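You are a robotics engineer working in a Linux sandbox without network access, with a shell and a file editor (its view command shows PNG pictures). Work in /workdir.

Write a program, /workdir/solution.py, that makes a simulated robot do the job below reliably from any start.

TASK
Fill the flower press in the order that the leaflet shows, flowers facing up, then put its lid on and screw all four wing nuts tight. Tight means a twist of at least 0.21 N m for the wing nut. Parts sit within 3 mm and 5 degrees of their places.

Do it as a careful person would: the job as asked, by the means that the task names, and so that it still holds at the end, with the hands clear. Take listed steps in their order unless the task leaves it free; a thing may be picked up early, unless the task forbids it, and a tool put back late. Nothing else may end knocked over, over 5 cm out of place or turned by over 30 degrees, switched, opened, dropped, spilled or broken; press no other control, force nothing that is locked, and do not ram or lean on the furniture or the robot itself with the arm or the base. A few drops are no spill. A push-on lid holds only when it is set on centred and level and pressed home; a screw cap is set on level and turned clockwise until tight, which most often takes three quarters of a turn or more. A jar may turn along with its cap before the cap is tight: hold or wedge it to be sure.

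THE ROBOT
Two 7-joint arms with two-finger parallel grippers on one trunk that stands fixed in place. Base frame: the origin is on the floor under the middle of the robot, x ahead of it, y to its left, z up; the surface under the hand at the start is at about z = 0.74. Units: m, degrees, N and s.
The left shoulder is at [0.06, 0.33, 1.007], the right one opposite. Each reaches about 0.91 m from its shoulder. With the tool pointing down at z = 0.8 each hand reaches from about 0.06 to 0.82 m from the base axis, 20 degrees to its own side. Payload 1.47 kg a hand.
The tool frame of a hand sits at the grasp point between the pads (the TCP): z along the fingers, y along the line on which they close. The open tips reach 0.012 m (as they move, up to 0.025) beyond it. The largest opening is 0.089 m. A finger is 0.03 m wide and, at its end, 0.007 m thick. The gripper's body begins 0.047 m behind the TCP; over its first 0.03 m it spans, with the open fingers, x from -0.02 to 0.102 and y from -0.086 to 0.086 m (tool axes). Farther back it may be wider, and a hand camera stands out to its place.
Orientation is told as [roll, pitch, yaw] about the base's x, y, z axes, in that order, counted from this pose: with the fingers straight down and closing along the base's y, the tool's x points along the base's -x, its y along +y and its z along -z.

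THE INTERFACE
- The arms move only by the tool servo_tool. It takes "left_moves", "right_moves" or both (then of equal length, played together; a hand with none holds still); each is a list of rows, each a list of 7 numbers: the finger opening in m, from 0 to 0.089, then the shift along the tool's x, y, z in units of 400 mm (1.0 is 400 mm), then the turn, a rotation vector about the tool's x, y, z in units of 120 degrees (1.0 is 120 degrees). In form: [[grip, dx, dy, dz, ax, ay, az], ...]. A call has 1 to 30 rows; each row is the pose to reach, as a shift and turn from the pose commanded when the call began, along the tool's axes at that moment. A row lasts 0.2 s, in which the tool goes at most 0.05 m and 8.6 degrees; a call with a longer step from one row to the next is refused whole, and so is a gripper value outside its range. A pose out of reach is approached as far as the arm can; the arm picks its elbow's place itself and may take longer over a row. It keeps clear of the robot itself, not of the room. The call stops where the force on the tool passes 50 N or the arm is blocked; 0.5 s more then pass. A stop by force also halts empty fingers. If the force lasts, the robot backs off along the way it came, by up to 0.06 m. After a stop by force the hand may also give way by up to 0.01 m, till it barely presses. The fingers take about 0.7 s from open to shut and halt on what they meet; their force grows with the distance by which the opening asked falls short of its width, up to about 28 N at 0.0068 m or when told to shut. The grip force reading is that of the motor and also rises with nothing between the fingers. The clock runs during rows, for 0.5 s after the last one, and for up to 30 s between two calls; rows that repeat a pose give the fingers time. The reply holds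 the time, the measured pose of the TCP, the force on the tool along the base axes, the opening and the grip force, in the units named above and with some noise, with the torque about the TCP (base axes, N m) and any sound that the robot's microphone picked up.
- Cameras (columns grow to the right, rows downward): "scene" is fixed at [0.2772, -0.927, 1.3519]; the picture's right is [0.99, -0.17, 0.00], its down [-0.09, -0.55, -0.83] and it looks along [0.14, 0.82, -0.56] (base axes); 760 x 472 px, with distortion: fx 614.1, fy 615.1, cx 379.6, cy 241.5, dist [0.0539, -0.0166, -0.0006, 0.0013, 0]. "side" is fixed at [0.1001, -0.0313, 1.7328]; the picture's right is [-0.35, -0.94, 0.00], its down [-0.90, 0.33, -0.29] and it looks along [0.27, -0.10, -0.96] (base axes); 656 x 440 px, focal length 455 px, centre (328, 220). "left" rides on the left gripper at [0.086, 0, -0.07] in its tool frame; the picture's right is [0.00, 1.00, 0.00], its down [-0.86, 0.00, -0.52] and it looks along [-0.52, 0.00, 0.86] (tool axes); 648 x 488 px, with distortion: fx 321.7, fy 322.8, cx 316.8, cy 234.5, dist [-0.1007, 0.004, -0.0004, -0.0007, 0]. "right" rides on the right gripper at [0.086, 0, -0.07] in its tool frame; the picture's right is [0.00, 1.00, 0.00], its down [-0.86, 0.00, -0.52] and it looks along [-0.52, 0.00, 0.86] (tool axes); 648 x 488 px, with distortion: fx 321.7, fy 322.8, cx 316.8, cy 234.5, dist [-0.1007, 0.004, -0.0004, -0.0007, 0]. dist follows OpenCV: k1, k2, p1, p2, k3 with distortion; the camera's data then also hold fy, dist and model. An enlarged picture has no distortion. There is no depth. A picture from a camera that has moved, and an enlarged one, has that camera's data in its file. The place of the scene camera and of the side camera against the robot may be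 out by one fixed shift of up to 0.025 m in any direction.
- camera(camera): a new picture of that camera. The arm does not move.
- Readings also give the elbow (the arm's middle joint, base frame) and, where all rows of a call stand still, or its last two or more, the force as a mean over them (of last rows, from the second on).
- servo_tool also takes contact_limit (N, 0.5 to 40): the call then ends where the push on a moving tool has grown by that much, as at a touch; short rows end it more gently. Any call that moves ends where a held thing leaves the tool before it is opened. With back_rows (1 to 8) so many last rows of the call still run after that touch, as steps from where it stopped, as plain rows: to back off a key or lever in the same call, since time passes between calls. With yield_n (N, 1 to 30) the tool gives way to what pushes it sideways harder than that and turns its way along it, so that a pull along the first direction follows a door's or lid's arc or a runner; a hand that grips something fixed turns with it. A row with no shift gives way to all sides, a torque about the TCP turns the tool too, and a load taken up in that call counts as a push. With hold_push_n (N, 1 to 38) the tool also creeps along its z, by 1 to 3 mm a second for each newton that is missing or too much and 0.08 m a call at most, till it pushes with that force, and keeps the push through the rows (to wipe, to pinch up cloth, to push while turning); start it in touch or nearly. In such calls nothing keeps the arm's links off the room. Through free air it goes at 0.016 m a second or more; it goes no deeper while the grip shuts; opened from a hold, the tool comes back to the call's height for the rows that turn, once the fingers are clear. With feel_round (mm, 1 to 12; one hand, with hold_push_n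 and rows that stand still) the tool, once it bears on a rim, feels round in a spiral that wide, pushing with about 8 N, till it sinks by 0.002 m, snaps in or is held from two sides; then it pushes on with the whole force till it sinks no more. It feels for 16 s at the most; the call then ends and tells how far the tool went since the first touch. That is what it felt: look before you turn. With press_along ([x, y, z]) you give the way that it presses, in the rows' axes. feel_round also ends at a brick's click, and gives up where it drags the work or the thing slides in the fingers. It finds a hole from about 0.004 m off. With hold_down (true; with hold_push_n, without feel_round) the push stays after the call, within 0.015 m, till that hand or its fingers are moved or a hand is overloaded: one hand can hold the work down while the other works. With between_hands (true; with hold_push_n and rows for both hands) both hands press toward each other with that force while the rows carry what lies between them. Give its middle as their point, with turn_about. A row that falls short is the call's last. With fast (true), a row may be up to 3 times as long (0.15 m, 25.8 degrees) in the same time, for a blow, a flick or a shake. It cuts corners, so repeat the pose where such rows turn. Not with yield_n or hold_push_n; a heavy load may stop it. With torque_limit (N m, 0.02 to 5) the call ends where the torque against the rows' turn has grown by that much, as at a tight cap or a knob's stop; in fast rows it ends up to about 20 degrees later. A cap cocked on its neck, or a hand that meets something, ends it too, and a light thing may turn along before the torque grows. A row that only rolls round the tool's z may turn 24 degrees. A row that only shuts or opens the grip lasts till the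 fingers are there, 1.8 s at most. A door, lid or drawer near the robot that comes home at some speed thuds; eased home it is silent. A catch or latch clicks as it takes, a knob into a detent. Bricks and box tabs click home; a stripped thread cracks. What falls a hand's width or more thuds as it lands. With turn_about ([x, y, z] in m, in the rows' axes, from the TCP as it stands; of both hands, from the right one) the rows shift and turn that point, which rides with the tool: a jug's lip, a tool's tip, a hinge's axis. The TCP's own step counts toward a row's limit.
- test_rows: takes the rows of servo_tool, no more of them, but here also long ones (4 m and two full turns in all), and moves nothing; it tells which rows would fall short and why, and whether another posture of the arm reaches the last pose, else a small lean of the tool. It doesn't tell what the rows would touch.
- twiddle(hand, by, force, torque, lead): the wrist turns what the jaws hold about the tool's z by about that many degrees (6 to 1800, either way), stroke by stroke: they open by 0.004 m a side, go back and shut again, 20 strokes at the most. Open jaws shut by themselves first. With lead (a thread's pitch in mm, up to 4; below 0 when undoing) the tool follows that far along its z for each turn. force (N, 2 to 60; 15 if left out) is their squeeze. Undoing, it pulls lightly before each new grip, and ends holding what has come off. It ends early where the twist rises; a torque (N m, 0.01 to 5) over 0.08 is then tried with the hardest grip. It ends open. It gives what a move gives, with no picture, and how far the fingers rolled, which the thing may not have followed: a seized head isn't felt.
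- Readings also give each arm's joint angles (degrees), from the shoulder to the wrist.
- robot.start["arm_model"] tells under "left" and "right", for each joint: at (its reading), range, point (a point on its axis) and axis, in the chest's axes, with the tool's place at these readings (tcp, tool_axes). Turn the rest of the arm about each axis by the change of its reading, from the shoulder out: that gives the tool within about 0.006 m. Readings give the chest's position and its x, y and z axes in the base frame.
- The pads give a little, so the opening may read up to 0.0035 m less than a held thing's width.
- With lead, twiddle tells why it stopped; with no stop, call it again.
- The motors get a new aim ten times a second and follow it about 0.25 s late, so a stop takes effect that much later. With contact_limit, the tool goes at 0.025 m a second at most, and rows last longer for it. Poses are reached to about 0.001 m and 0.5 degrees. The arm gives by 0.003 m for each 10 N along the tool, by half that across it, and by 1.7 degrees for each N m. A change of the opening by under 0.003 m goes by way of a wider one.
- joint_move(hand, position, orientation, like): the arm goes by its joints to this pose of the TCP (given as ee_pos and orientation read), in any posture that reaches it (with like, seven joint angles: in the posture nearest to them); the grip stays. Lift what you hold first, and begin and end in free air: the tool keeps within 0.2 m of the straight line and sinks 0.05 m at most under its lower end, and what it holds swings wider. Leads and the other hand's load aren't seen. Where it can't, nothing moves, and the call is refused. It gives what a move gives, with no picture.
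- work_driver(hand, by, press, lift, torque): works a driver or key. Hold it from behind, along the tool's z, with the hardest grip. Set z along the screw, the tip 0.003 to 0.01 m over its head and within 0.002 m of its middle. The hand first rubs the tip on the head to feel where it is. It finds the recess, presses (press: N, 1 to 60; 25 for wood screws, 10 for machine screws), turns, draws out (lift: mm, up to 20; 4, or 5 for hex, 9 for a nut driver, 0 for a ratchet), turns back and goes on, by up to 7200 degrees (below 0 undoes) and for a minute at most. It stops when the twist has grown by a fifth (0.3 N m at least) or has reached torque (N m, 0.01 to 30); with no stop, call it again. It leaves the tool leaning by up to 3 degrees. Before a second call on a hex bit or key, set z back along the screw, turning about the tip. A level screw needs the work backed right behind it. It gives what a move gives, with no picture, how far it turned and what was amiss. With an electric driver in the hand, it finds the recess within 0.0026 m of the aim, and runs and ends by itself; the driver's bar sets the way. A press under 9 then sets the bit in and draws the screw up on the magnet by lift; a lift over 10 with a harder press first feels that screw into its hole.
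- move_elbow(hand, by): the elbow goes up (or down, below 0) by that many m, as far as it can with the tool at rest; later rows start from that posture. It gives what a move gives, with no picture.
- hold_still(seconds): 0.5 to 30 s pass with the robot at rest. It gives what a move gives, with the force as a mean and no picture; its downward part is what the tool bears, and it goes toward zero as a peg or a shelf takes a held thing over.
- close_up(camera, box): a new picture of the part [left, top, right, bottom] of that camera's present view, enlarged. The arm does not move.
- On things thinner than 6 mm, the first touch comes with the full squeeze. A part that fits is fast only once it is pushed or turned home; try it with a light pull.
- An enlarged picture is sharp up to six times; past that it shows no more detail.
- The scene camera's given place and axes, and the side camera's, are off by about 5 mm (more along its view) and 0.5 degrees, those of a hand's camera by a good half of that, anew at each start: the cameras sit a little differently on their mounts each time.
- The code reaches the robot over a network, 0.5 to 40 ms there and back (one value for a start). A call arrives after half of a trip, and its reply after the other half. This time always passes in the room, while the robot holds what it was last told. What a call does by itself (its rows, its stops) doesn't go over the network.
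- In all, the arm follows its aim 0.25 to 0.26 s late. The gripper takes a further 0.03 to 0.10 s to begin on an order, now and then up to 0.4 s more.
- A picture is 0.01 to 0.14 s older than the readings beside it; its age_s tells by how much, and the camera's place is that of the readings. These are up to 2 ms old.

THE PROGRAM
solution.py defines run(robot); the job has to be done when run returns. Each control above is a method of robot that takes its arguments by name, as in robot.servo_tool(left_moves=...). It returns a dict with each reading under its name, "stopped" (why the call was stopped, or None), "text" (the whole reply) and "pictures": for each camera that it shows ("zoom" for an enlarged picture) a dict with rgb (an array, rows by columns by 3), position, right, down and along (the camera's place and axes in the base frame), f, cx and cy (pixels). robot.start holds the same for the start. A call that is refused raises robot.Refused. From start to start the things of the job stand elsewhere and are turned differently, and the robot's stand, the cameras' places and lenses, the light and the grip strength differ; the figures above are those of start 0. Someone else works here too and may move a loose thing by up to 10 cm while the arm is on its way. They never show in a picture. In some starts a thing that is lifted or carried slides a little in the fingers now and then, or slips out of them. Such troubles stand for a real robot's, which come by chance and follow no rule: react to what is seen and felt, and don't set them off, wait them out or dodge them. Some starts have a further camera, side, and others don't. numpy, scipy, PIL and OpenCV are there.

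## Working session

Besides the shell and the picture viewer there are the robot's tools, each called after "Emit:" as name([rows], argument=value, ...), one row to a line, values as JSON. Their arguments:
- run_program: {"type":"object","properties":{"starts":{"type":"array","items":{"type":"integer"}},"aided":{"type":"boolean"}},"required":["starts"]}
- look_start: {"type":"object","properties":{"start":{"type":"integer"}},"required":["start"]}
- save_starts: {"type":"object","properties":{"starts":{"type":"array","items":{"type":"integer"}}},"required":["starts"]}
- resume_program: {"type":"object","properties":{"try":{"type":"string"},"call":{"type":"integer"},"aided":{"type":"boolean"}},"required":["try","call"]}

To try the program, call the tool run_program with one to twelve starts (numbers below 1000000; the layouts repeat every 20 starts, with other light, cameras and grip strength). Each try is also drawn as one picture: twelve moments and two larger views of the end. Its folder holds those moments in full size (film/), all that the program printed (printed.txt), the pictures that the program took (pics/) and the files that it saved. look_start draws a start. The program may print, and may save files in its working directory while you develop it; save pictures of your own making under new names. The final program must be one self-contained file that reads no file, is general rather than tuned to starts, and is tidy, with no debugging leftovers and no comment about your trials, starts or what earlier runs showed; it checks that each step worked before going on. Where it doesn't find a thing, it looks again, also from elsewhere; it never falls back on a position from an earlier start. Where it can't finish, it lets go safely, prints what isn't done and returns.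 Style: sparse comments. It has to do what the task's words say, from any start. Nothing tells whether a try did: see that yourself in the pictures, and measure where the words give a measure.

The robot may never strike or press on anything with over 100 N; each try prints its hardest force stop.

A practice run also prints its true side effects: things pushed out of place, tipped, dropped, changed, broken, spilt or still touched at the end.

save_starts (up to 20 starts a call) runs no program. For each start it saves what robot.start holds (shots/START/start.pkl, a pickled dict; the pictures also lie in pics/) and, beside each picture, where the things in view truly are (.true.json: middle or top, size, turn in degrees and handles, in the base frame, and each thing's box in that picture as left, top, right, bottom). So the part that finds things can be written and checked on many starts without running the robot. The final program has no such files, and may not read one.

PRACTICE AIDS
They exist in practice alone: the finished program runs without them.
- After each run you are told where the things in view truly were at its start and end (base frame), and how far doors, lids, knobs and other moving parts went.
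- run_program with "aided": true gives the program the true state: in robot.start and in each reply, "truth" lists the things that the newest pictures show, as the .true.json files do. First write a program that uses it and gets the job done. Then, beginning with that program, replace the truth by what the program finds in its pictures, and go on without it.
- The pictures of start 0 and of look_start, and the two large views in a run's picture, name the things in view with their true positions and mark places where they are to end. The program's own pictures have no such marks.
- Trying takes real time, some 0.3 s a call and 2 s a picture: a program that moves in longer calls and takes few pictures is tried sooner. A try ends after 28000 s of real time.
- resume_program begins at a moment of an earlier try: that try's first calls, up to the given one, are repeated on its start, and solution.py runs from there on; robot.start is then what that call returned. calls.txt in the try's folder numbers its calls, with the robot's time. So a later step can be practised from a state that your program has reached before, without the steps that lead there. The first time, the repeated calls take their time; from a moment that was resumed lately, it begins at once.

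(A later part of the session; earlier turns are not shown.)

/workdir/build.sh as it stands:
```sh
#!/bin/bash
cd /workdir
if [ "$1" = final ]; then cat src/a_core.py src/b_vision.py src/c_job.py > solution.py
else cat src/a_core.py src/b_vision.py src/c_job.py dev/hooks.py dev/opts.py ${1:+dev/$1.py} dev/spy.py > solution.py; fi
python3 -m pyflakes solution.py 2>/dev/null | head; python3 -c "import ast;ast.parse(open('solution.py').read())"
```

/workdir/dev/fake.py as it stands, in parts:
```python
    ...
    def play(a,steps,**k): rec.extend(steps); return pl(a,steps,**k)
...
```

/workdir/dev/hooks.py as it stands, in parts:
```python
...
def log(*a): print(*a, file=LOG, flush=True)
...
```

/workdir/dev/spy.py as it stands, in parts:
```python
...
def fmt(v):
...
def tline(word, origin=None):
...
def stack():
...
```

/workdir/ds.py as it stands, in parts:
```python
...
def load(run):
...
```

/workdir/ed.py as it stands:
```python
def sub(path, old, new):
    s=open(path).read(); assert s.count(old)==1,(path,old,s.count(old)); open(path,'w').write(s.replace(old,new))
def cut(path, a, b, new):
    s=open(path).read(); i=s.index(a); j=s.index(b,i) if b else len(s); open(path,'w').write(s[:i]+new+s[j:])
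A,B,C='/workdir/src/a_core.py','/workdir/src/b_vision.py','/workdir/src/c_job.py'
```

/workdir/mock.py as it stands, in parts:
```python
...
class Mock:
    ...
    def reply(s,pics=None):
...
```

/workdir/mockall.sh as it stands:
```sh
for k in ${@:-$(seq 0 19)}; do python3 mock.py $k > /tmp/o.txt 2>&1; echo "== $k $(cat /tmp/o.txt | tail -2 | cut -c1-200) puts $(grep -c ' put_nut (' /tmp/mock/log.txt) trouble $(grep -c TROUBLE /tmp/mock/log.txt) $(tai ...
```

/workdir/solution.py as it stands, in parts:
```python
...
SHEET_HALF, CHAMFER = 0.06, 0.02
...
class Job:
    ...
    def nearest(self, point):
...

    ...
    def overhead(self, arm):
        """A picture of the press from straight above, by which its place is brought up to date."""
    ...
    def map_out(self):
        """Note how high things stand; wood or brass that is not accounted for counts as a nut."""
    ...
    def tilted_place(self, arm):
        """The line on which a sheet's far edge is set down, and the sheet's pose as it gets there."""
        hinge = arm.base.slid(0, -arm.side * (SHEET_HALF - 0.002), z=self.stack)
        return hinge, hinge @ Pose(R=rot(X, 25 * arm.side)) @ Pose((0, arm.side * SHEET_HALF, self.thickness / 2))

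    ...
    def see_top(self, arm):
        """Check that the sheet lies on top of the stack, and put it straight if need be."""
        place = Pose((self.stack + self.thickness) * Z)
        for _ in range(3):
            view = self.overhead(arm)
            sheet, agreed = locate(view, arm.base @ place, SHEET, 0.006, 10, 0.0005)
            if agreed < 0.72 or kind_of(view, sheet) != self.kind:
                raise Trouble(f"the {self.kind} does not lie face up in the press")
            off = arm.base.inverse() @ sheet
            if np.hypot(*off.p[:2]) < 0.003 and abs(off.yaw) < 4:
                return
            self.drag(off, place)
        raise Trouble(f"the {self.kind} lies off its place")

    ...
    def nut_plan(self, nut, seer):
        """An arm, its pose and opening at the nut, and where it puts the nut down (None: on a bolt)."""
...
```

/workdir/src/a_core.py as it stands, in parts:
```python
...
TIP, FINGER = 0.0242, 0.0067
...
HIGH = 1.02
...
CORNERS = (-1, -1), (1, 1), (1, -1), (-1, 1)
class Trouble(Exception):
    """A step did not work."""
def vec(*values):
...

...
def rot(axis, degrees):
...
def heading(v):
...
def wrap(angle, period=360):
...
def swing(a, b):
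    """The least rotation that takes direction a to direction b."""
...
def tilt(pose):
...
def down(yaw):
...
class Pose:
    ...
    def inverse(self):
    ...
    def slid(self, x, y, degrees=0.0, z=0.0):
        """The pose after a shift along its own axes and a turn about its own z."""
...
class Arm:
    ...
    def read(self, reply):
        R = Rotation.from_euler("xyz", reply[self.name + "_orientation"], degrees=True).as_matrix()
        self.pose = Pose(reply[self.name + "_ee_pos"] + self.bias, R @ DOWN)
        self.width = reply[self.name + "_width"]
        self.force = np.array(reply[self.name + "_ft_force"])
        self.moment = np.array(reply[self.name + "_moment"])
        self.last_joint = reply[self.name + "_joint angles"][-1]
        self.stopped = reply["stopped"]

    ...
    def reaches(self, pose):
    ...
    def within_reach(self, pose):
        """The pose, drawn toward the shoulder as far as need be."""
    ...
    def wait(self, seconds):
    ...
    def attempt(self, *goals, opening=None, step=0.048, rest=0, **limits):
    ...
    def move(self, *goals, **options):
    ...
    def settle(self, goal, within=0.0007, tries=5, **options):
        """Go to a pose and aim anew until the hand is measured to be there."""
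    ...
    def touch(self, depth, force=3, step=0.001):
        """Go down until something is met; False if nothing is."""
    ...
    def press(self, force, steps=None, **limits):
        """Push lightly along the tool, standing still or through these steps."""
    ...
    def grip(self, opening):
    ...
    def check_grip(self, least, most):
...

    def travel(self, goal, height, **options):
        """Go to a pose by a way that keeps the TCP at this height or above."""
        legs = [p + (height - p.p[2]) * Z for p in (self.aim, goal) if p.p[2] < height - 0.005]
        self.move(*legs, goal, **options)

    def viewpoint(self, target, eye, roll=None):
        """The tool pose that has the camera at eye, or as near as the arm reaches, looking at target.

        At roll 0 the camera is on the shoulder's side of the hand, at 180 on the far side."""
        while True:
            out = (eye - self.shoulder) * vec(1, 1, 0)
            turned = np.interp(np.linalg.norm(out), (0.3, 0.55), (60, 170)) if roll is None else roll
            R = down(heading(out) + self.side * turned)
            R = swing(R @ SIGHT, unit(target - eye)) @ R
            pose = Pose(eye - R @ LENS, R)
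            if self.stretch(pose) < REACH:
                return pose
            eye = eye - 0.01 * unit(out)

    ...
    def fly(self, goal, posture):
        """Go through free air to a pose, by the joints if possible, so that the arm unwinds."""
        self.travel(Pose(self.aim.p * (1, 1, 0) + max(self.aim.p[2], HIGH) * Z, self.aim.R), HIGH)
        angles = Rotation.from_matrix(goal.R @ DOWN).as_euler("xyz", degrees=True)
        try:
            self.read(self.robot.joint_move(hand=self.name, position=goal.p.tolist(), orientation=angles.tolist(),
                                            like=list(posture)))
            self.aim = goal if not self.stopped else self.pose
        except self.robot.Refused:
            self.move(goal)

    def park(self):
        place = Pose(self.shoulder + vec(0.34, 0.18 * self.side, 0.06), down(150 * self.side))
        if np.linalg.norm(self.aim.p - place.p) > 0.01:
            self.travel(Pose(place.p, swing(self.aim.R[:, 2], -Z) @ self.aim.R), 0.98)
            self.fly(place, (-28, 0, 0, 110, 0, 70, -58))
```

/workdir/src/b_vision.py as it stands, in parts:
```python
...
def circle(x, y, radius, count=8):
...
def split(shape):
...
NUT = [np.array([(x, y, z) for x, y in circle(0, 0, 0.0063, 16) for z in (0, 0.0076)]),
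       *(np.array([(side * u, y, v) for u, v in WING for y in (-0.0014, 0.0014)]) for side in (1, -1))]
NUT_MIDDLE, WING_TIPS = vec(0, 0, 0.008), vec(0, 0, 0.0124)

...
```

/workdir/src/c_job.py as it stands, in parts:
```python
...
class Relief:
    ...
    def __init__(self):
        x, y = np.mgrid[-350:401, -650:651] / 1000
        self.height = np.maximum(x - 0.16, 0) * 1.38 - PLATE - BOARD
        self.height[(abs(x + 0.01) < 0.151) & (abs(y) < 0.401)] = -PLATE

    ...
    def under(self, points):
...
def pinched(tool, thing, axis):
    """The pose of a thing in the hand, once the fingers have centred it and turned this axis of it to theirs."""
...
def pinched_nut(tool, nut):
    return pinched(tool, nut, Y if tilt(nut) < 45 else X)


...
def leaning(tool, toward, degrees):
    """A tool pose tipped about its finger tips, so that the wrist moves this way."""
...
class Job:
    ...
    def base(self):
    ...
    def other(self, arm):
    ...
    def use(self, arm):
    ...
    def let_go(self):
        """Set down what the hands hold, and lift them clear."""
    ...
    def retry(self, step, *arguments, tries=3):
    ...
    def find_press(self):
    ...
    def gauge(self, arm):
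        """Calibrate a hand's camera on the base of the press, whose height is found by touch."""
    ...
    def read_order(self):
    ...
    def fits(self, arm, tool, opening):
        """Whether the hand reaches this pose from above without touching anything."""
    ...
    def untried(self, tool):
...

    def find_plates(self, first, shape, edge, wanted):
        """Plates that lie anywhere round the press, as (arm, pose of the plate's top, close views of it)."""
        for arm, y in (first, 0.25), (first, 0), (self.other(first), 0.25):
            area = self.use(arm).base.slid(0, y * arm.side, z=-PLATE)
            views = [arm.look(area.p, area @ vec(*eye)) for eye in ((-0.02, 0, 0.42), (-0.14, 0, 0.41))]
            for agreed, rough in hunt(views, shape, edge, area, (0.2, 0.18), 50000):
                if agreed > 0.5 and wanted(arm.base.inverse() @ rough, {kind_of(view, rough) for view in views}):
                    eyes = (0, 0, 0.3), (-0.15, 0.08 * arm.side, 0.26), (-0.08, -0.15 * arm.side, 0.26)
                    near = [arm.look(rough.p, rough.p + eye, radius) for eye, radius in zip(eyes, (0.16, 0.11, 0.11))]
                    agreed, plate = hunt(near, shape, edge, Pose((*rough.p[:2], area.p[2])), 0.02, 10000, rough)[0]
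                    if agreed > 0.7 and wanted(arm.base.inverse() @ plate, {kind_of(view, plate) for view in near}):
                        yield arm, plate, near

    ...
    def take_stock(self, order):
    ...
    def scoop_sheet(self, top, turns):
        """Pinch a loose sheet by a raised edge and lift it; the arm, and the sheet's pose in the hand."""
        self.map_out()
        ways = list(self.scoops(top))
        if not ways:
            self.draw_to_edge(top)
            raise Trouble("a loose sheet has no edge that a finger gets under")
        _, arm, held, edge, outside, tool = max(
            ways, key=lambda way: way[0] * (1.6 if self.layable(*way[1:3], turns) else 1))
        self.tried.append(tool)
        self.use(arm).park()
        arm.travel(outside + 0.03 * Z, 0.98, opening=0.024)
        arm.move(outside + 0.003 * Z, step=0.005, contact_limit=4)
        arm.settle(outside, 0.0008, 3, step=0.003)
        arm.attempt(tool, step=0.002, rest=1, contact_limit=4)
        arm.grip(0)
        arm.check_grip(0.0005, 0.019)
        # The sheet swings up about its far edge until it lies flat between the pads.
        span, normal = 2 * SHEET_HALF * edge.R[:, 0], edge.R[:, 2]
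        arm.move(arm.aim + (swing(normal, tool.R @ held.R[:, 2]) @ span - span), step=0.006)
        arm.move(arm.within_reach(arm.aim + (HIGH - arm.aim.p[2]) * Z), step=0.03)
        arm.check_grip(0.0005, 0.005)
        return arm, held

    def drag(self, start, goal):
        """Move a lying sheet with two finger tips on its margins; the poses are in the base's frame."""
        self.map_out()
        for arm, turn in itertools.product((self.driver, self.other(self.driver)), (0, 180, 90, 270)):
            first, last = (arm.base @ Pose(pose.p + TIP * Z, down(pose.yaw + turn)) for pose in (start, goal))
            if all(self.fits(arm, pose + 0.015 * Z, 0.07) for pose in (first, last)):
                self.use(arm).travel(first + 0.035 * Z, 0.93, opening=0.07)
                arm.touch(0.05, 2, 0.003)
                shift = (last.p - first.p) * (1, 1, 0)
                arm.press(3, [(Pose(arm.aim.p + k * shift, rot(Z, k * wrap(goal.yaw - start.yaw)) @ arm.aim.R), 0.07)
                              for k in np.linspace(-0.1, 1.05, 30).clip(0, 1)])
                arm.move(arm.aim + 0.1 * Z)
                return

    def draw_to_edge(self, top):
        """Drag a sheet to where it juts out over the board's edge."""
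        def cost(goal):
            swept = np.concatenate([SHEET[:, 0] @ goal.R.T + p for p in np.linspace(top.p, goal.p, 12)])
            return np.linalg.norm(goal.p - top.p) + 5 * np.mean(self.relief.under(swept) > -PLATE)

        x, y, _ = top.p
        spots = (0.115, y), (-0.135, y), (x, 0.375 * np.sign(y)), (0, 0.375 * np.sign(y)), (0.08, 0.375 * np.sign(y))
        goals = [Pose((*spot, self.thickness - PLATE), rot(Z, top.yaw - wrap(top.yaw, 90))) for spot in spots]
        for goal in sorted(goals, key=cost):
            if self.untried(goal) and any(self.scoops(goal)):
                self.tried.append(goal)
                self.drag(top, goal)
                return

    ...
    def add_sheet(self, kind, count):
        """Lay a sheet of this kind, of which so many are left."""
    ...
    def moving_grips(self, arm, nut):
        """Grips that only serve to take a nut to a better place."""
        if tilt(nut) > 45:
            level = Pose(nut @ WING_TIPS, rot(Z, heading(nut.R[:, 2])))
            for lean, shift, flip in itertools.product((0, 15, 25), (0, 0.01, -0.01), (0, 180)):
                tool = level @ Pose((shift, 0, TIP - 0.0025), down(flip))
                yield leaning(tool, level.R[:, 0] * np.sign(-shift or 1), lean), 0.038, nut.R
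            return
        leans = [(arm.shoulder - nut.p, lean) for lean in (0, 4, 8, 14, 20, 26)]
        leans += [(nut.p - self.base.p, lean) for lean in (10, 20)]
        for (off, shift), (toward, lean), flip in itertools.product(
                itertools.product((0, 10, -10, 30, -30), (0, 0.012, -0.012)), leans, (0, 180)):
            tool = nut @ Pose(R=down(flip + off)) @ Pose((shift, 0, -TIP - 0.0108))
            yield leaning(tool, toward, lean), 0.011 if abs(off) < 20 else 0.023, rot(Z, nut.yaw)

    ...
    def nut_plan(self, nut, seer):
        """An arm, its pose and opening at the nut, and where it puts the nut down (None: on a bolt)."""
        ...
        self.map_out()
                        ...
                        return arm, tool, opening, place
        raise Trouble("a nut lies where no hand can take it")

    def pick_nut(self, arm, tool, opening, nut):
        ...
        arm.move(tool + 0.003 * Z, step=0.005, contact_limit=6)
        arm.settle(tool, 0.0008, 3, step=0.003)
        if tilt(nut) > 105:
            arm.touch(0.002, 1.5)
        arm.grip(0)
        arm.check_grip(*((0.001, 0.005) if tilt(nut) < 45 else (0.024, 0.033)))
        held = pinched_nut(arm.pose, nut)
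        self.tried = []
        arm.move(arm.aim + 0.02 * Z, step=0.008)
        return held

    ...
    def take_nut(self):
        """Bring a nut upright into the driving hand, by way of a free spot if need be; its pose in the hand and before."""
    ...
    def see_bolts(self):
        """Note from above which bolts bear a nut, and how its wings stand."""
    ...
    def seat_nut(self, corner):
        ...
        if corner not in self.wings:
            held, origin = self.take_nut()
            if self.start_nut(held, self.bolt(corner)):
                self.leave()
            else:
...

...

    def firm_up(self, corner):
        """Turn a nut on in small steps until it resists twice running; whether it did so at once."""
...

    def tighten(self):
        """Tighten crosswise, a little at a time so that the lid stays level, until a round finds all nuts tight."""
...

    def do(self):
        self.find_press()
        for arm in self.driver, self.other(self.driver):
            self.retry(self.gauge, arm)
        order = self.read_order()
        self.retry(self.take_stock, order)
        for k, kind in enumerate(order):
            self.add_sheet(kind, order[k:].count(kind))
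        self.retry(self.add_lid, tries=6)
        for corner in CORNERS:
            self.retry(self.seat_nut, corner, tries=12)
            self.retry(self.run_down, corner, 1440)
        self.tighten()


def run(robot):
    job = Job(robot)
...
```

View /workdir/v/a.png

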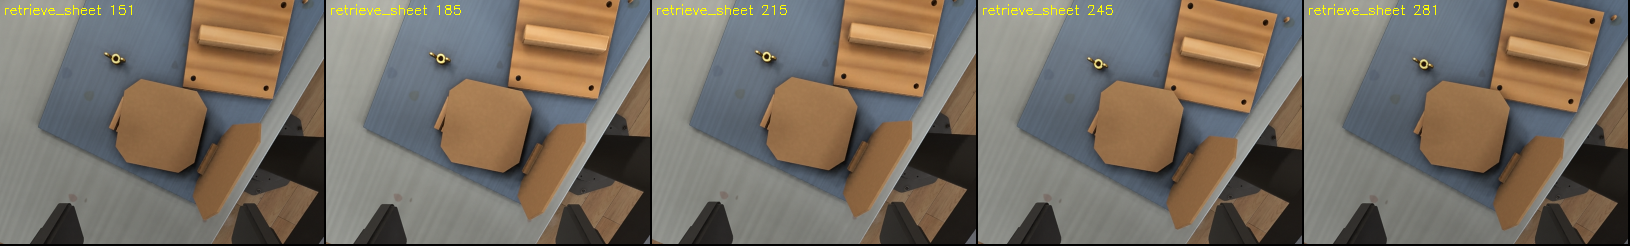

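```bash
cd /workdir && cp -r src src_old8 && python3 - <<'E'
from ed import *
sub(A,'''        self.last_joint = reply[self.name + "_joint angles"][-1]''','''        self.first_joint, *_, self.last_joint = reply[self.name + "_joint angles"]''')
cut(A,'    def travel(self','    def viewpoint','''    def high_way(self, goal, height):
        """Poses that lead to a goal with the TCP at this height or above, as far as the arm reaches."""
        return [self.within_reach(p + (height - p.p[2]) * Z) for p in (self.aim, goal) if p.p[2] < height - 0.005] + [goal]

    def travel(self, goal, height, **options):
        """Go to a pose by a high way; a shoulder that has wound itself up is unwound at the parking place."""
        if abs(self.first_joint) > 100:
            self.park()
        try:
            self.move(*self.high_way(goal, height), **options)
        except Trouble:
            if self.stopped or abs(self.first_joint) < 170:
                raise
            self.park()
            self.move(*self.high_way(goal, height), **options)

''')
sub(A,'''        self.travel(Pose(self.aim.p * (1, 1, 0) + max(self.aim.p[2], HIGH) * Z, self.aim.R), HIGH)
''','''        if self.aim.p[2] < HIGH - 0.02:
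            self.move(self.within_reach(self.aim + (HIGH - self.aim.p[2]) * Z))
''')
sub(A,'''            self.travel(Pose(place.p, swing(self.aim.R[:, 2], -Z) @ self.aim.R), 0.98)
''','''            self.attempt(*self.high_way(Pose(place.p, swing(self.aim.R[:, 2], -Z) @ self.aim.R), 0.98))
            if self.stopped:
                raise Trouble(f"the {self.name} arm did not get through: {self.stopped}")
''')
sub(C,"(abs(x + 0.01) < 0.151) & (abs(y) < 0.401)","(abs(x + 0.01) < 0.153) & (abs(y) < 0.403)")
sub(C,'''        arm.attempt(tool, step=0.002, rest=1, contact_limit=4)
        arm.grip(0)''','''        any(arm.attempt(tool + lift * Z, step=0.002, rest=1, contact_limit=4) for lift in (0, 0.001, 0.002))
        arm.grip(0)''')
sub(C,'''        any(arm.attempt(tool + lift * Z, step=0.002, rest=1, contact_limit=4) for lift in (0, 0.001, 0.002))
''','''        for lift in 0, 0.001, 0.002:
            if arm.attempt(tool + lift * Z, step=0.002, rest=1, contact_limit=4):
                break
''')
sub(C,'''    return pinched(tool, nut, Y if tilt(nut) < 45 else X)''','''    return pinched(tool, nut, np.eye(3)[np.abs(tool.R[:, 1] @ nut.R).argmax()])''')
cut(C,'''                self.use(arm).travel(first + 0.035 * Z, 0.93, opening=0.07)''','''    def draw_to_edge''','''                return self.rub(arm, first, last, 0.07)

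''')
sub(C,'''    def find_plates(self''','''    def rub(self, arm, first, last, opening):
        """Set the finger tips down on a thing, and take it along from one pose of the hand to another."""
        self.use(arm).travel(first + 0.035 * Z, 0.93, opening=opening)
        arm.touch(0.05, 2, 0.003)
        shift, turn = (last.p - first.p) * (1, 1, 0), wrap(last.yaw - first.yaw)
        arm.press(3, [(Pose(arm.aim.p + k * shift, rot(Z, k * turn) @ arm.aim.R), opening)
                      for k in np.linspace(-0.1, 1.05, 30).clip(0, 1)])
        arm.move(arm.aim + 0.1 * Z)

    def find_plates(self''')
sub(C,'''                yield leaning(tool, level.R[:, 0] * np.sign(-shift or 1), lean), 0.038, nut.R
            return
''','''                yield leaning(tool, level.R[:, 0] * np.sign(-shift or 1), lean), 0.038, nut.R
            for shift, flip in itertools.product((0, 0.012, -0.012), (90, -90)):
                yield Pose(nut @ HUB_MIDDLE, level.R) @ Pose((0, shift, TIP + 0.003), down(flip)), 0.015, nut.R
            return
''')
sub(B,'''NUT_MIDDLE, WING_TIPS = vec(0, 0, 0.008), vec(0, 0, 0.0124)''','''HUB_MIDDLE, NUT_MIDDLE, WING_TIPS = vec(0, 0, 0.0038), vec(0, 0, 0.008), vec(0, 0, 0.0124)''')
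sub(C,'''        raise Trouble("a nut lies where no hand can take it")
''','''        self.draw_clear(seer, nut)
        raise Trouble("a nut lies where no hand can take it")

    def draw_clear(self, arm, nut):
        """Drag a nut toward open ground, under the tips of the closed fingers."""
        def crowding(goal):
            around = [goal + (*step, 0) for radius in (0.01, 0.02, 0.03) for step in circle(0, 0, radius, 24)]
            passed = np.concatenate([body + k * (goal - middle) for k in (0.1, 0.3, 0.6, 1)])
            return sum(np.mean(self.relief.under(np.array(points)) > body[:, 2].min() + 0.002) for points in (around, passed))

        local = arm.base.inverse() @ nut
        body, middle = local @ np.concatenate(NUT), local @ NUT_MIDDLE
        goals = [middle + (*step, 0) for radius in (0.03, 0.015) for step in circle(0, 0, radius, 16)]
        goal = min((goal for goal in goals if goal[0] > min(middle[0], -0.183) - 0.001), key=crowding)
        top = local @ HUB_MIDDLE * (1, 1, 0) + (body[:, 2].max() + TIP) * Z
        for shift, turn in itertools.product((0, 0.01, -0.01), (0, 180, 90, -90, 45, -45, 135, -135)):
            first = arm.base @ Pose(top, down(local.yaw + turn)).slid(shift, 0)
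            last = first + arm.base.R @ (goal - middle)
            if self.untried(first) and all(self.fits(arm, pose + -0.001 * Z, 0) for pose in (first, last)):
                self.tried.append(first)
                self.spots.insert(0, arm.base @ goal)
                return self.rub(arm, first, last, 0)
''')
sub(C,'''        arm.settle(tool, 0.0008, 3, step=0.003)
        if tilt''','''        arm.settle(tool, 0.0008, 3, step=0.003, contact_limit=8)
        if tilt''')
sub(C,'''        arm.check_grip(*((0.001, 0.005) if tilt(nut) < 45 else (0.024, 0.033)))
        held = pinched_nut(arm.pose, nut)
        self.tried = []
        arm.move(arm.aim + 0.02 * Z, step=0.008)
''','''        arm.check_grip(max(opening - 0.025, 0.001), opening - 0.005)
        held = pinched_nut(arm.pose, nut)
        arm.move(arm.aim + 0.008 * Z, step=0.002)
        arm.wait(0.5)
        if arm.force[2] < -2:
            raise Trouble("a nut does not come away")
        self.tried = []
        arm.move(arm.aim + 0.015 * Z, step=0.008)
''')
E
sed -n '/def settle/,/def touch/p' src/a_core.py; grep -h "press z" runs/028_start14[236]/log.txt | head -5; grep -h -A3 "pick_nut" runs/028_start150/log.txt | grep -i "stop\|TROUBLE" | head -5 | cut -c1-200
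```

```text
    def settle(self, goal, within=0.0007, tries=5, **options):
        """Go to a pose and aim anew until the hand is measured to be there."""
        self.move(goal, rest=1, **options)
        for _ in range(tries):
            miss = self.pose.p - goal.p
            if np.linalg.norm(miss * (1, 1, 0.6)) < within:
                break
            again = Pose(self.aim.p - 0.5 * miss, goal.R)
            self.move(again + 0.002 * Z, again, rest=1)

    def touch(self, depth, force=3, step=0.001):
     press z 820.8 -> 820.8 xy [ 0.4775 -0.1878] F [-0.5  0.2 -0.6] [-1.7 -1.2  4.5] M [0.   0.06 0.02]
     press z 820.8 -> 820.1 xy [ 0.4779 -0.188 ] F [-1.7 -1.2  4.5] [-1.  -0.4  5.8] M [0.01 0.02 0.05]
     press z 822.0 -> 821.9 xy [ 0.5837 -0.0821] F [ 0.5  0.3 -0.1] [-1.6 -0.6  3.6] M [-0.02  0.   -0.01]
     press z 821.9 -> 821.4 xy [ 0.5839 -0.0827] F [-1.6 -0.6  3.6] [-0.3 -0.7  3.9] M [-0.06  0.05  0.  ]
     press z 821.8 -> 821.7 xy [ 0.5833 -0.1883] F [ 2.   1.8 -1.3] [0.  1.8 3.3] M [ 0.06  0.02 -0.01]
  #399 t871 stopped in row 4 (right hand): the force on the tool changed 
  #466 t993 stopped in row 30 (right hand): the held thing left the tool 
```

```bash
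cd /workdir && python3 - <<'E'
from ed import *
sub(C,"arm.move(arm.aim + 0.008 * Z, step=0.002)\n        arm.wait(0.5)","arm.move(arm.aim + 0.005 * Z, step=0.002)\n        arm.wait(0.5)")
sub(C,"arm.move(arm.aim + 0.015 * Z, step=0.008)\n        return held","arm.move(arm.aim + 0.018 * Z, step=0.009)\n        return held")
sub(C,'''            held, origin = self.take_nut()
''','''            held, origin = self.take_nut()
            self.turned[corner] = 0.0
''')
cut(C,"    def do(self):","def run(robot)",'''    def do(self):
        self.retry(self.find_press)
        for arm in self.driver, self.other(self.driver):
            self.retry(self.gauge, arm)
        order = self.retry(self.read_order)
        self.retry(self.take_stock, order)
        for k, kind in enumerate(order):
            self.add_sheet(kind, order[k:].count(kind))
        self.retry(self.add_lid, tries=6)
        for corner in CORNERS:
            self.retry(self.add_nut, corner, tries=2)
        self.tighten()


''')
sub(C,"    def firm_up(self","""    def add_nut(self, corner):
        self.retry(self.seat_nut, corner, tries=10)
        self.retry(self.run_down, corner, 1440)

    def firm_up(self""")
E
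cat > tr1.py <<'E'
import glob,re,numpy as np,collections,sys
Y=[];P=[]
for f in sorted(sum((glob.glob('runs/%s_*/log.txt'%r) for r in sys.argv[1:]),[])):
    L=[l for l in open(f) if l.startswith('   TRUTH [')]
    if not L: continue
    l=L[-1]; b=float(re.search(r'\] (\S+) ',l)[1])
    for n,x,y,z,yaw,t in re.findall(r'(\w+) (-?\d+),(-?\d+),(-?\d+) y(-?\d+) t(\d+)',l):
        if n in('nut','lid') or int(t)>3: continue
        d=(int(yaw)-b+45)%90-45; Y.append(abs(d)); P.append(np.hypot(int(x),int(y)))
        if abs(d)>=3 or P[-1]>2.3: print(f[5:-8],n,x,y,z,d)
print(sorted(collections.Counter(Y).items())); print(sorted(collections.Counter(np.round(P,1).tolist()).items()))
E
python3 tr1.py 021 025 026 027 028; grep -h " drag (" runs/02[5-8]*/log.txt | cut -c1-150
```

```text
025_start83 fern 0 1 9 -3.0
028_start143 card 1 0 6 -3.0
028_start143 fern 1 0 9 -3.0
[(0.0, 103), (1.0, 91), (2.0, 23), (3.0, 3)]
[(0.0, 25), (1.0, 80), (1.4, 56), (2.0, 41), (2.2, 18)]
   #118 t267 drag (P(-6.4,-6.3,3.0|0.0,0.0,0.1) P(0.0,0.0,3.0|0.0,0.0,0.0)) -> None
```

```bash
cd /workdir && cat > tr2.py <<'E'
import glob,re,numpy as np,collections,sys
D=collections.defaultdict(list)
for f in sorted(sum((glob.glob('runs/%s_*/log.txt'%r) for r in sys.argv[1:]),[])):
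    L=open(f).read().split('\n'); first={}; last={}
    for k,l in enumerate(L):
        if l.startswith('   TRUTH [') and ('see_top' in L[k-1] or 'lid_is_on' in L[k-1]):
            b=float(re.search(r'\] (\S+) ',l)[1])
            for n,x,y,z,yaw,t in re.findall(r'(\w+) (-?\d+),(-?\d+),(-?\d+) y(-?\d+) t(\d+)',l):
                if n in('nut','lid') or int(t)>3: continue
                lev=int(np.argmin(np.abs(np.array([1.5,4,6.5,9,11.5,14])-int(z)))); v=(int(x),int(y),(int(yaw)-b+45)%90-45)
                first.setdefault(lev,v); last[lev]=v
    for lev in first: D[lev].append(first[lev]+last[lev])
for lev in sorted(D): a=np.array(D[lev]); print(lev,len(a),'first',a[:,:3].mean(0).round(2),a[:,:3].std(0).round(2),'last',a[:,3:].mean(0).round(2),a[:,3:].std(0).round(2))
E
python3 tr2.py 026 027 028
```

```text
0 28 first [-0.29 -1.25  0.07] [0.45 0.57 0.46] last [ 0.25 -1.11 -0.14] [0.78 0.62 0.58]
1 25 first [-0.32  0.56 -0.44] [0.47 1.36 0.9 ] last [-0.44  0.28 -0.28] [0.57 1.28 0.92]
2 21 first [-0.14 -1.05  0.1 ] [0.77 0.79 0.53] last [-0.05 -0.33 -0.14] [0.58 1.08 0.77]
3 14 first [-0.29  0.93 -0.64] [0.7  1.16 0.97] last [-0.36  0.79 -0.71] [0.72 1.26 0.96]
4 11 first [-0.27 -1.55  0.18] [0.62 0.78 0.57] last [-0.45 -0.18 -0.36] [0.5  1.11 0.64]
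5 11 first [-0.73  1.09  0.  ] [0.62 0.79 0.74] last [-0.64  1.18 -0.09] [0.77 0.72 0.67]
```

```bash
cd /workdir && cat >> tr2.py <<'E'
for par in (0,1):
    print(par,sorted(collections.Counter(v[1] for lev in D if lev%2==par for v in D[lev]).items()),sorted(collections.Counter(v[4] for lev in D if lev%2==par for v in D[lev]).items()))
E
python3 tr2.py 025 026 027 028 | tail -2; for f in runs/02[5-8]_*/log.txt; do grep -A1 " see_top" $f | grep TRUTH | grep -E "(pans|fern|mari) -?[0-9],-[12]," | head -1 | sed "s|^|$f $(grep -c retrieve_sheet $f) $(grep -c hand_over $f)|" | cut -c1-170; done
```

```text
0 [(-3, 1), (-2, 32), (-1, 52), (0, 8), (1, 1)] [(-2, 19), (-1, 35), (0, 24), (1, 16)]
1 [(-2, 5), (-1, 4), (0, 10), (1, 39), (2, 24)] [(-2, 4), (-1, 9), (0, 20), (1, 28), (2, 21)]
runs/025_start61/log.txt 0 0   TRUTH [0.63, -0.085, 0.768] -90.0 pans 0,-1,4 y-91 t0 | card -1,-1,6 y-91 t0 | card 1,-2,1 y-91 t0
runs/025_start64/log.txt 0 0   TRUTH [0.58, -0.135, 0.768] -90.0 pans 0,-1,4 y-91 t0 | card 1,-1,1 y-90 t0
runs/025_start70/log.txt 0 0   TRUTH [0.63, -0.185, 0.768] -90.0 pans -1,-1,4 y-91 t0 | card 0,-1,6 y-90 t0 | card -1,-2,1 y-91 t0
runs/025_start74/log.txt 0 0   TRUTH [0.63, -0.135, 0.768] -90.0 pans -1,-1,4 y-91 t0 | card 0,-1,6 y-90 t0 | card 1,-1,1 y-90 t0
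runs/026_start90/log.txt 0 0   TRUTH [0.63, -0.185, 0.768] -90.0 pans 0,-2,4 y-93 t0 | card 2,-1,6 y-90 t0 | card 0,-2,1 y-90 t0
runs/027_start120/log.txt 6 3   TRUTH [0.48, -0.185, 0.768] -90.0 pans 0,-1,4 y1 t0 | card 0,-1,1 y-90 t0
runs/027_start121/log.txt 2 1   TRUTH [0.63, -0.085, 0.768] -90.0 pans 0,-2,4 y-90 t0 | card -1,-1,1 y-90 t0
runs/027_start122/log.txt 2 2   TRUTH [0.53, -0.135, 0.768] -90.0 pans 0,-2,4 y0 t0 | card 0,-1,1 y-89 t0
runs/027_start124/log.txt 6 2   TRUTH [0.58, -0.135, 0.768] -90.0 pans 0,-2,4 y0 t0 | card 0,-1,1 y-90 t0
runs/027_start125/log.txt 2 1   TRUTH [0.43, -0.135, 0.768] -90.0 pans 0,-2,4 y1 t0 | card 1,-1,1 y-89 t0
runs/027_start126/log.txt 1 1   TRUTH [0.53, -0.185, 0.768] -90.0 pans -1,-1,4 y-179 t0 | card 1,-2,1 y-89 t0
runs/027_start129/log.txt 1 1   TRUTH [0.429, -0.085, 0.768] -90.0 pans 1,0,4 y-92 t0 | card 1,0,6 y1 t0 | fern 0,-2,9 y-90 t0 | card 2,-1,1 y-91 t0
runs/028_start142/log.txt 0 0   TRUTH [0.53, -0.135, 0.768] -90.0 pans -1,-1,4 y-91 t0 | card 0,-2,6 y-90 t0 | card 1,-1,1 y-91 t0
runs/028_start145/log.txt 0 0   TRUTH [0.43, -0.135, 0.768] -90.0 card 0,-3,12 y-90 t1 | pans -2,-1,4 y-90 t0 | card 0,-3,7 y-90 t1 | fern 0,1,10 y-90 t1 | card 0,-2,1 y-
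runs/028_start154/log.txt 1 1   TRUTH [0.629, -0.136, 0.768] -90.0 pans 0,2,4 y-89 t0 | card 0,-1,6 y-90 t0 | fern -1,-1,9 y-90 t0 | card 0,0,1 y-90 t0
runs/028_start155/log.txt 1 0   TRUTH [0.53, -0.035, 0.768] -90.0 card 1,-1,1 y-91 t180 | pans 0,2,4 y-90 t0 | card 0,0,7 y-90 t0 | fern -2,-1,9 y-90 t0 | card 0,-2,12 y-
runs/028_start157/log.txt 0 0   TRUTH [0.479, -0.235, 0.768] -90.0 pans -1,-1,4 y-90 t0 | card -1,0,6 y-90 t0 | fern -1,1,9 y-90 t0 | card 1,-2,1 y-90 t0
```

```bash
cd /workdir && python3 - <<'E'
from ed import *
sub(C,"-arm.side * (SHEET_HALF - 0.002), z=self.stack)","-arm.side * (SHEET_HALF - 0.0025), z=self.stack)")
sub(C,'''        for _ in range(3):
            view = self.overhead(arm)''','''        for share in 0.85, 0.9, 1, 1:
            view = self.overhead(arm)''')
sub(C,"< 0.003 and abs(off.yaw) < 4:","< 0.003 * share and abs(off.yaw) < 4.5 * share:")
E
./build.sh final
cat > tn5.py <<'E'
import sys,pickle,collections,time
exec(open('/workdir/solution.py').read())
class R:
    Refused=KeyError; start=pickle.load(open('/workdir/shots/0/start.pkl','rb'))
rng=np.random.default_rng(int(sys.argv[1])); res=collections.Counter(); t0=time.time()
H=[vec(x,y,0) for x,y in [(-.12,.325),(-.045,.325),(.03,.325),(.0345,-.175),(-.0405,-.315),(-.1155,-.19)]]
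while time.time()-t0<float(sys.argv[2]):
    J=Job(R); J.driver=J.right; b=Pose((rng.choice([.43,.48,.53,.58,.63]),rng.choice([-.235,-.185,-.135,-.085,-.035]),.757))
    for a in J.arms: a.base=b
    J.stack=.015; J.lid=Pose(.024*Z); J.holders=H; J.map_out()
    for _ in range(999):
        t=rng.choice([0,90,119]); p=vec(rng.uniform(-.19,.13),rng.uniform(-.3,.3),0)
        if rng.random()<.5: p[:2]=rng.uniform(-.11,.11,2)
        n=Pose(R=rot(Z,rng.uniform(0,360))@rot(X,t)); n=n+(p-n@NUT_MIDDLE); body=n@np.concatenate(NUT)
        g=J.relief.under(body)
        if g.max()==g.min(): break
    n=b@(n+(g[0]-body[:,2].min()-(.001 if g[0]>.02 else 0))*Z); spot=n@NUT_MIDDLE
    seer=J.driver if J.driver.reaches(Pose(spot+.08*Z,down(180))) else J.nearest(spot)
    rubs=[]; J.rub=lambda *a: rubs.append(a)
    try: r=J.nut_plan(n,seer); k='plan%d'%(r[2]*1000)
    except Trouble: k='rub' if rubs else 'NONE'
    res[t,k]+=1
    if k=='NONE': print(t,b.p[:2],np.round((spot-b.p)*1000),round(n.yaw))
print(sorted((int(a),b,c) for (a,b),c in res.items()))
E
(python3 tn5.py 1 200 & python3 tn5.py 2 200; wait) | tail -40
```

```text
119 [ 0.63  -0.185] [106. 102.  -3.] -99
90 [ 0.53  -0.085] [-16. -79.  -3.] -31
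119 [ 0.63  -0.035] [101.  67.  -3.] 166
90 [ 0.63  -0.035] [105. -40.  -3.] 42
119 [ 0.58  -0.035] [103.  27.  -3.] -26
90 [ 0.48  -0.235] [ 38. -81.  -3.] 18
90 [ 0.63  -0.135] [115. 226.  -3.] 2
119 [ 0.63  -0.035] [100.  13.  -3.] -64
90 [ 0.63  -0.085] [103.   4.  -3.] 10
90 [ 0.63  -0.085] [129. 137.  -3.] -148
119 [ 0.53  -0.235] [-80. -27.  -3.] -114
119 [ 0.63  -0.235] [112. 284.  -3.] 24
90 [ 0.63  -0.185] [ 76. 108.  -3.] -75
[(0, 'plan11', 345), (0, 'plan23', 2), (0, 'rub', 3), (90, 'NONE', 7), (90, 'plan15', 70), (90, 'plan38', 233), (90, 'rub', 8), (119, 'NONE', 6), (119, 'plan15', 54), (119, 'plan38', 215), (119, 'rub', 11)]
119 [ 0.63  -0.085] [106. -17.  -3.] 39
119 [ 0.58  -0.135] [126. 142.  -3.] 4
119 [ 0.63  -0.035] [83. 29. -3.] 25
119 [ 0.63  -0.085] [88. 21. -3.] 158
119 [ 0.43  -0.035] [-184. -265.  -11.] 70
119 [ 0.58  -0.035] [88. 48. -3.] 57
90 [ 0.63  -0.035] [ 90. -35.  -3.] 53
90 [ 0.43  -0.235] [ 3. 81. -3.] -153
0 [ 0.63  -0.035] [ 88. -11.  -1.] 80
119 [ 0.63  -0.135] [93. 84. -3.] 133
0 [ 0.63  -0.035] [ 14. -75.  -1.] 166
90 [ 0.48  -0.185] [23. 11. 30.] 116
90 [ 0.63  -0.135] [126. 196.  -3.] -167
[(0, 'NONE', 2), (0, 'plan11', 302), (0, 'plan23', 1), (0, 'rub', 1), (90, 'NONE', 4), (90, 'plan15', 82), (90, 'plan38', 235), (90, 'rub', 5), (119, 'NONE', 7), (119, 'plan15', 73), (119, 'plan38', 221), (119, 'rub', 9)]
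```

```bash
cd /workdir && cat > dev/drop3.py <<'E'
# own practice: sheets laid off on purpose, own lid drop, own nut drops
OFF = [Pose()]
_tp0 = Job.tilted_place
def tilted_place(job, arm):
    h, t = _tp0(job, arm); T = arm.base @ OFF[0] @ arm.base.inverse(); return T @ h, T @ t
Job.tilted_place = tilted_place
_drag0 = Job.drag
def drag(job, a, b): stack(); return _drag0(job, a, b)
Job.drag = drag
LID = []
_ll0 = Job.lower_lid
def lower_lid(job, arm, held, place):
    if not LID: return _ll0(job, arm, held, place)
    f = LID.pop(); rec = []; above = (place + 0.035 * Z) @ held.inverse()
    arm.play = lambda steps, **k: rec.extend(steps) or True
    arm.travel(above, above.p[2] + 0.01, step=0.005); del arm.play
    rec = rec[:max(1, int(f * len(rec)))]
    arm.play(rec); log('DROP lid f %.2f' % f, fmt(arm.aim @ held)); arm.grip(0.04); arm.move(arm.aim + 0.03 * Z); arm.grip(0)
    raise Trouble('own drop')
Job.lower_lid = lower_lid
_tl0 = Job.take_lid
def take_lid(job):
    r = _tl0(job); log('   LID truth', tline(lambda t: 'lid' in t['name'], job.base.p)); return r
Job.take_lid = take_lid
MODE = ['']
_mg0, _dg0 = Job.moving_grips, Job.driver_grips
def moving_grips(job, arm, nut):
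    for g in _mg0(job, arm, nut):
        if MODE[0] == 'rub' or (MODE[0] == 'hub' and tilt(nut) > 45 and g[1] != 0.015): continue
        yield g
Job.moving_grips = moving_grips
_np0 = Job.nut_plan
def nut_plan(job, nut, seer):
    if MODE[0] == 'rub' or (MODE[0] == 'hub' and tilt(nut) > 45): job.driver_grips = lambda n: iter(()) if n is nut else _dg0(job, n)
    log('   MODE', MODE[0], 'tilt %.0f' % tilt(nut))
    try: return _np0(job, nut, seer)
    finally: MODE[0] = ''; job.__dict__.pop('driver_grips', None)
Job.nut_plan = nut_plan
def MAIN(robot):
    job = Job(robot); rng = np.random.default_rng(int(abs(sum(robot.start['left_ee_pos']) * 1e4)))
    job.find_press()
    for arm in job.driver, job.other(job.driver): job.gauge(arm)
    order = job.read_order(); job.take_stock(order)
    pick = rng.choice(6, 2, replace=False)
    for k in range(6):
        OFF[0] = Pose()
        if k in pick: OFF[0] = Pose(R=rot(Z, rng.choice([-6, 6]))) if k == pick[0] else Pose((rng.choice([-.003, .003]), 0, 0))
        log('OFF', fmt(OFF[0])); job.add_sheet(order[k], order[k:].count(order[k]))
    LID[:] = [rng.uniform(0.1, 1)]
    job.retry(job.add_lid, tries=6)
    for corner, mode in zip(CORNERS, ('hub', 'rub', 'hub')):
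        job.see_bolts(); held, origin = job.retry(job.take_nut); arm = job.driver
        spot = job.base @ vec(rng.uniform(-0.11, 0.02), rng.choice([-1, 1]) * rng.uniform(0.09, 0.13), 0.035)
        R = rot(Z, heading(spot - arm.shoulder) + rng.uniform(-40, 40)) @ rot(Y, -45) @ down(90)
        try: arm.travel(Pose(spot - R @ held.p, R), 0.88); arm.grip(0.03); arm.move(arm.aim + 0.08 * Z)
        except Trouble: job.let_go()
        log('DROP nut', fmt(spot)); MODE[0] = mode; job.spots = []
        _sv = Job.survey
        def survey(back):
            _sv(job, back); job.spots.sort(key=lambda s: np.linalg.norm(s - spot))
        job.survey = survey
        job.retry(job.seat_nut, corner, tries=10); del job.survey
E
./build.sh && bash mockall.sh 0 1 7 8 18 2>&1 | cut -c1-150; ./build.sh drop3 && bash mockall.sh 0 7 | cut -c1-250
```

```text
== 0  puts 0 trouble 0 END t846 real 4 calls 446
== 1  puts 3 trouble 0 END t951 real 6 calls 507
== 7  puts 2 trouble 0 END t891 real 5 calls 476
== 8  puts 2 trouble 0 END t896 real 6 calls 478
== 18  puts 0 trouble 0 END t847 real 4 calls 446
== 0  puts 0 trouble 5 END t709 real 4 calls 393
== 7  puts 0 trouble 5 END t697 real 4 calls 393
```

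```bash
cd /workdir && grep TROUBLE /tmp/mock/log7.txt | cut -c1-100
```

```text
TROUBLE in lower_lid own drop q [  0   0   0   0   0   0 -58] [  0   0   0   0   0   0 134]
TROUBLE in add_lid own drop q [  0   0   0   0   0   0 -58] [  0   0   0   0   0   0 134]
TROUBLE in nut_plan a nut lies where no hand can take it q [  0   0   0   0   0   0 -58] [0 0 0 0 0 
TROUBLE in take_nut a nut lies where no hand can take it q [  0   0   0   0   0   0 -58] [0 0 0 0 0 
TROUBLE in seat_nut a nut lies where no hand can take it q [  0   0   0   0   0   0 -58] [0 0 0 0 0 
```

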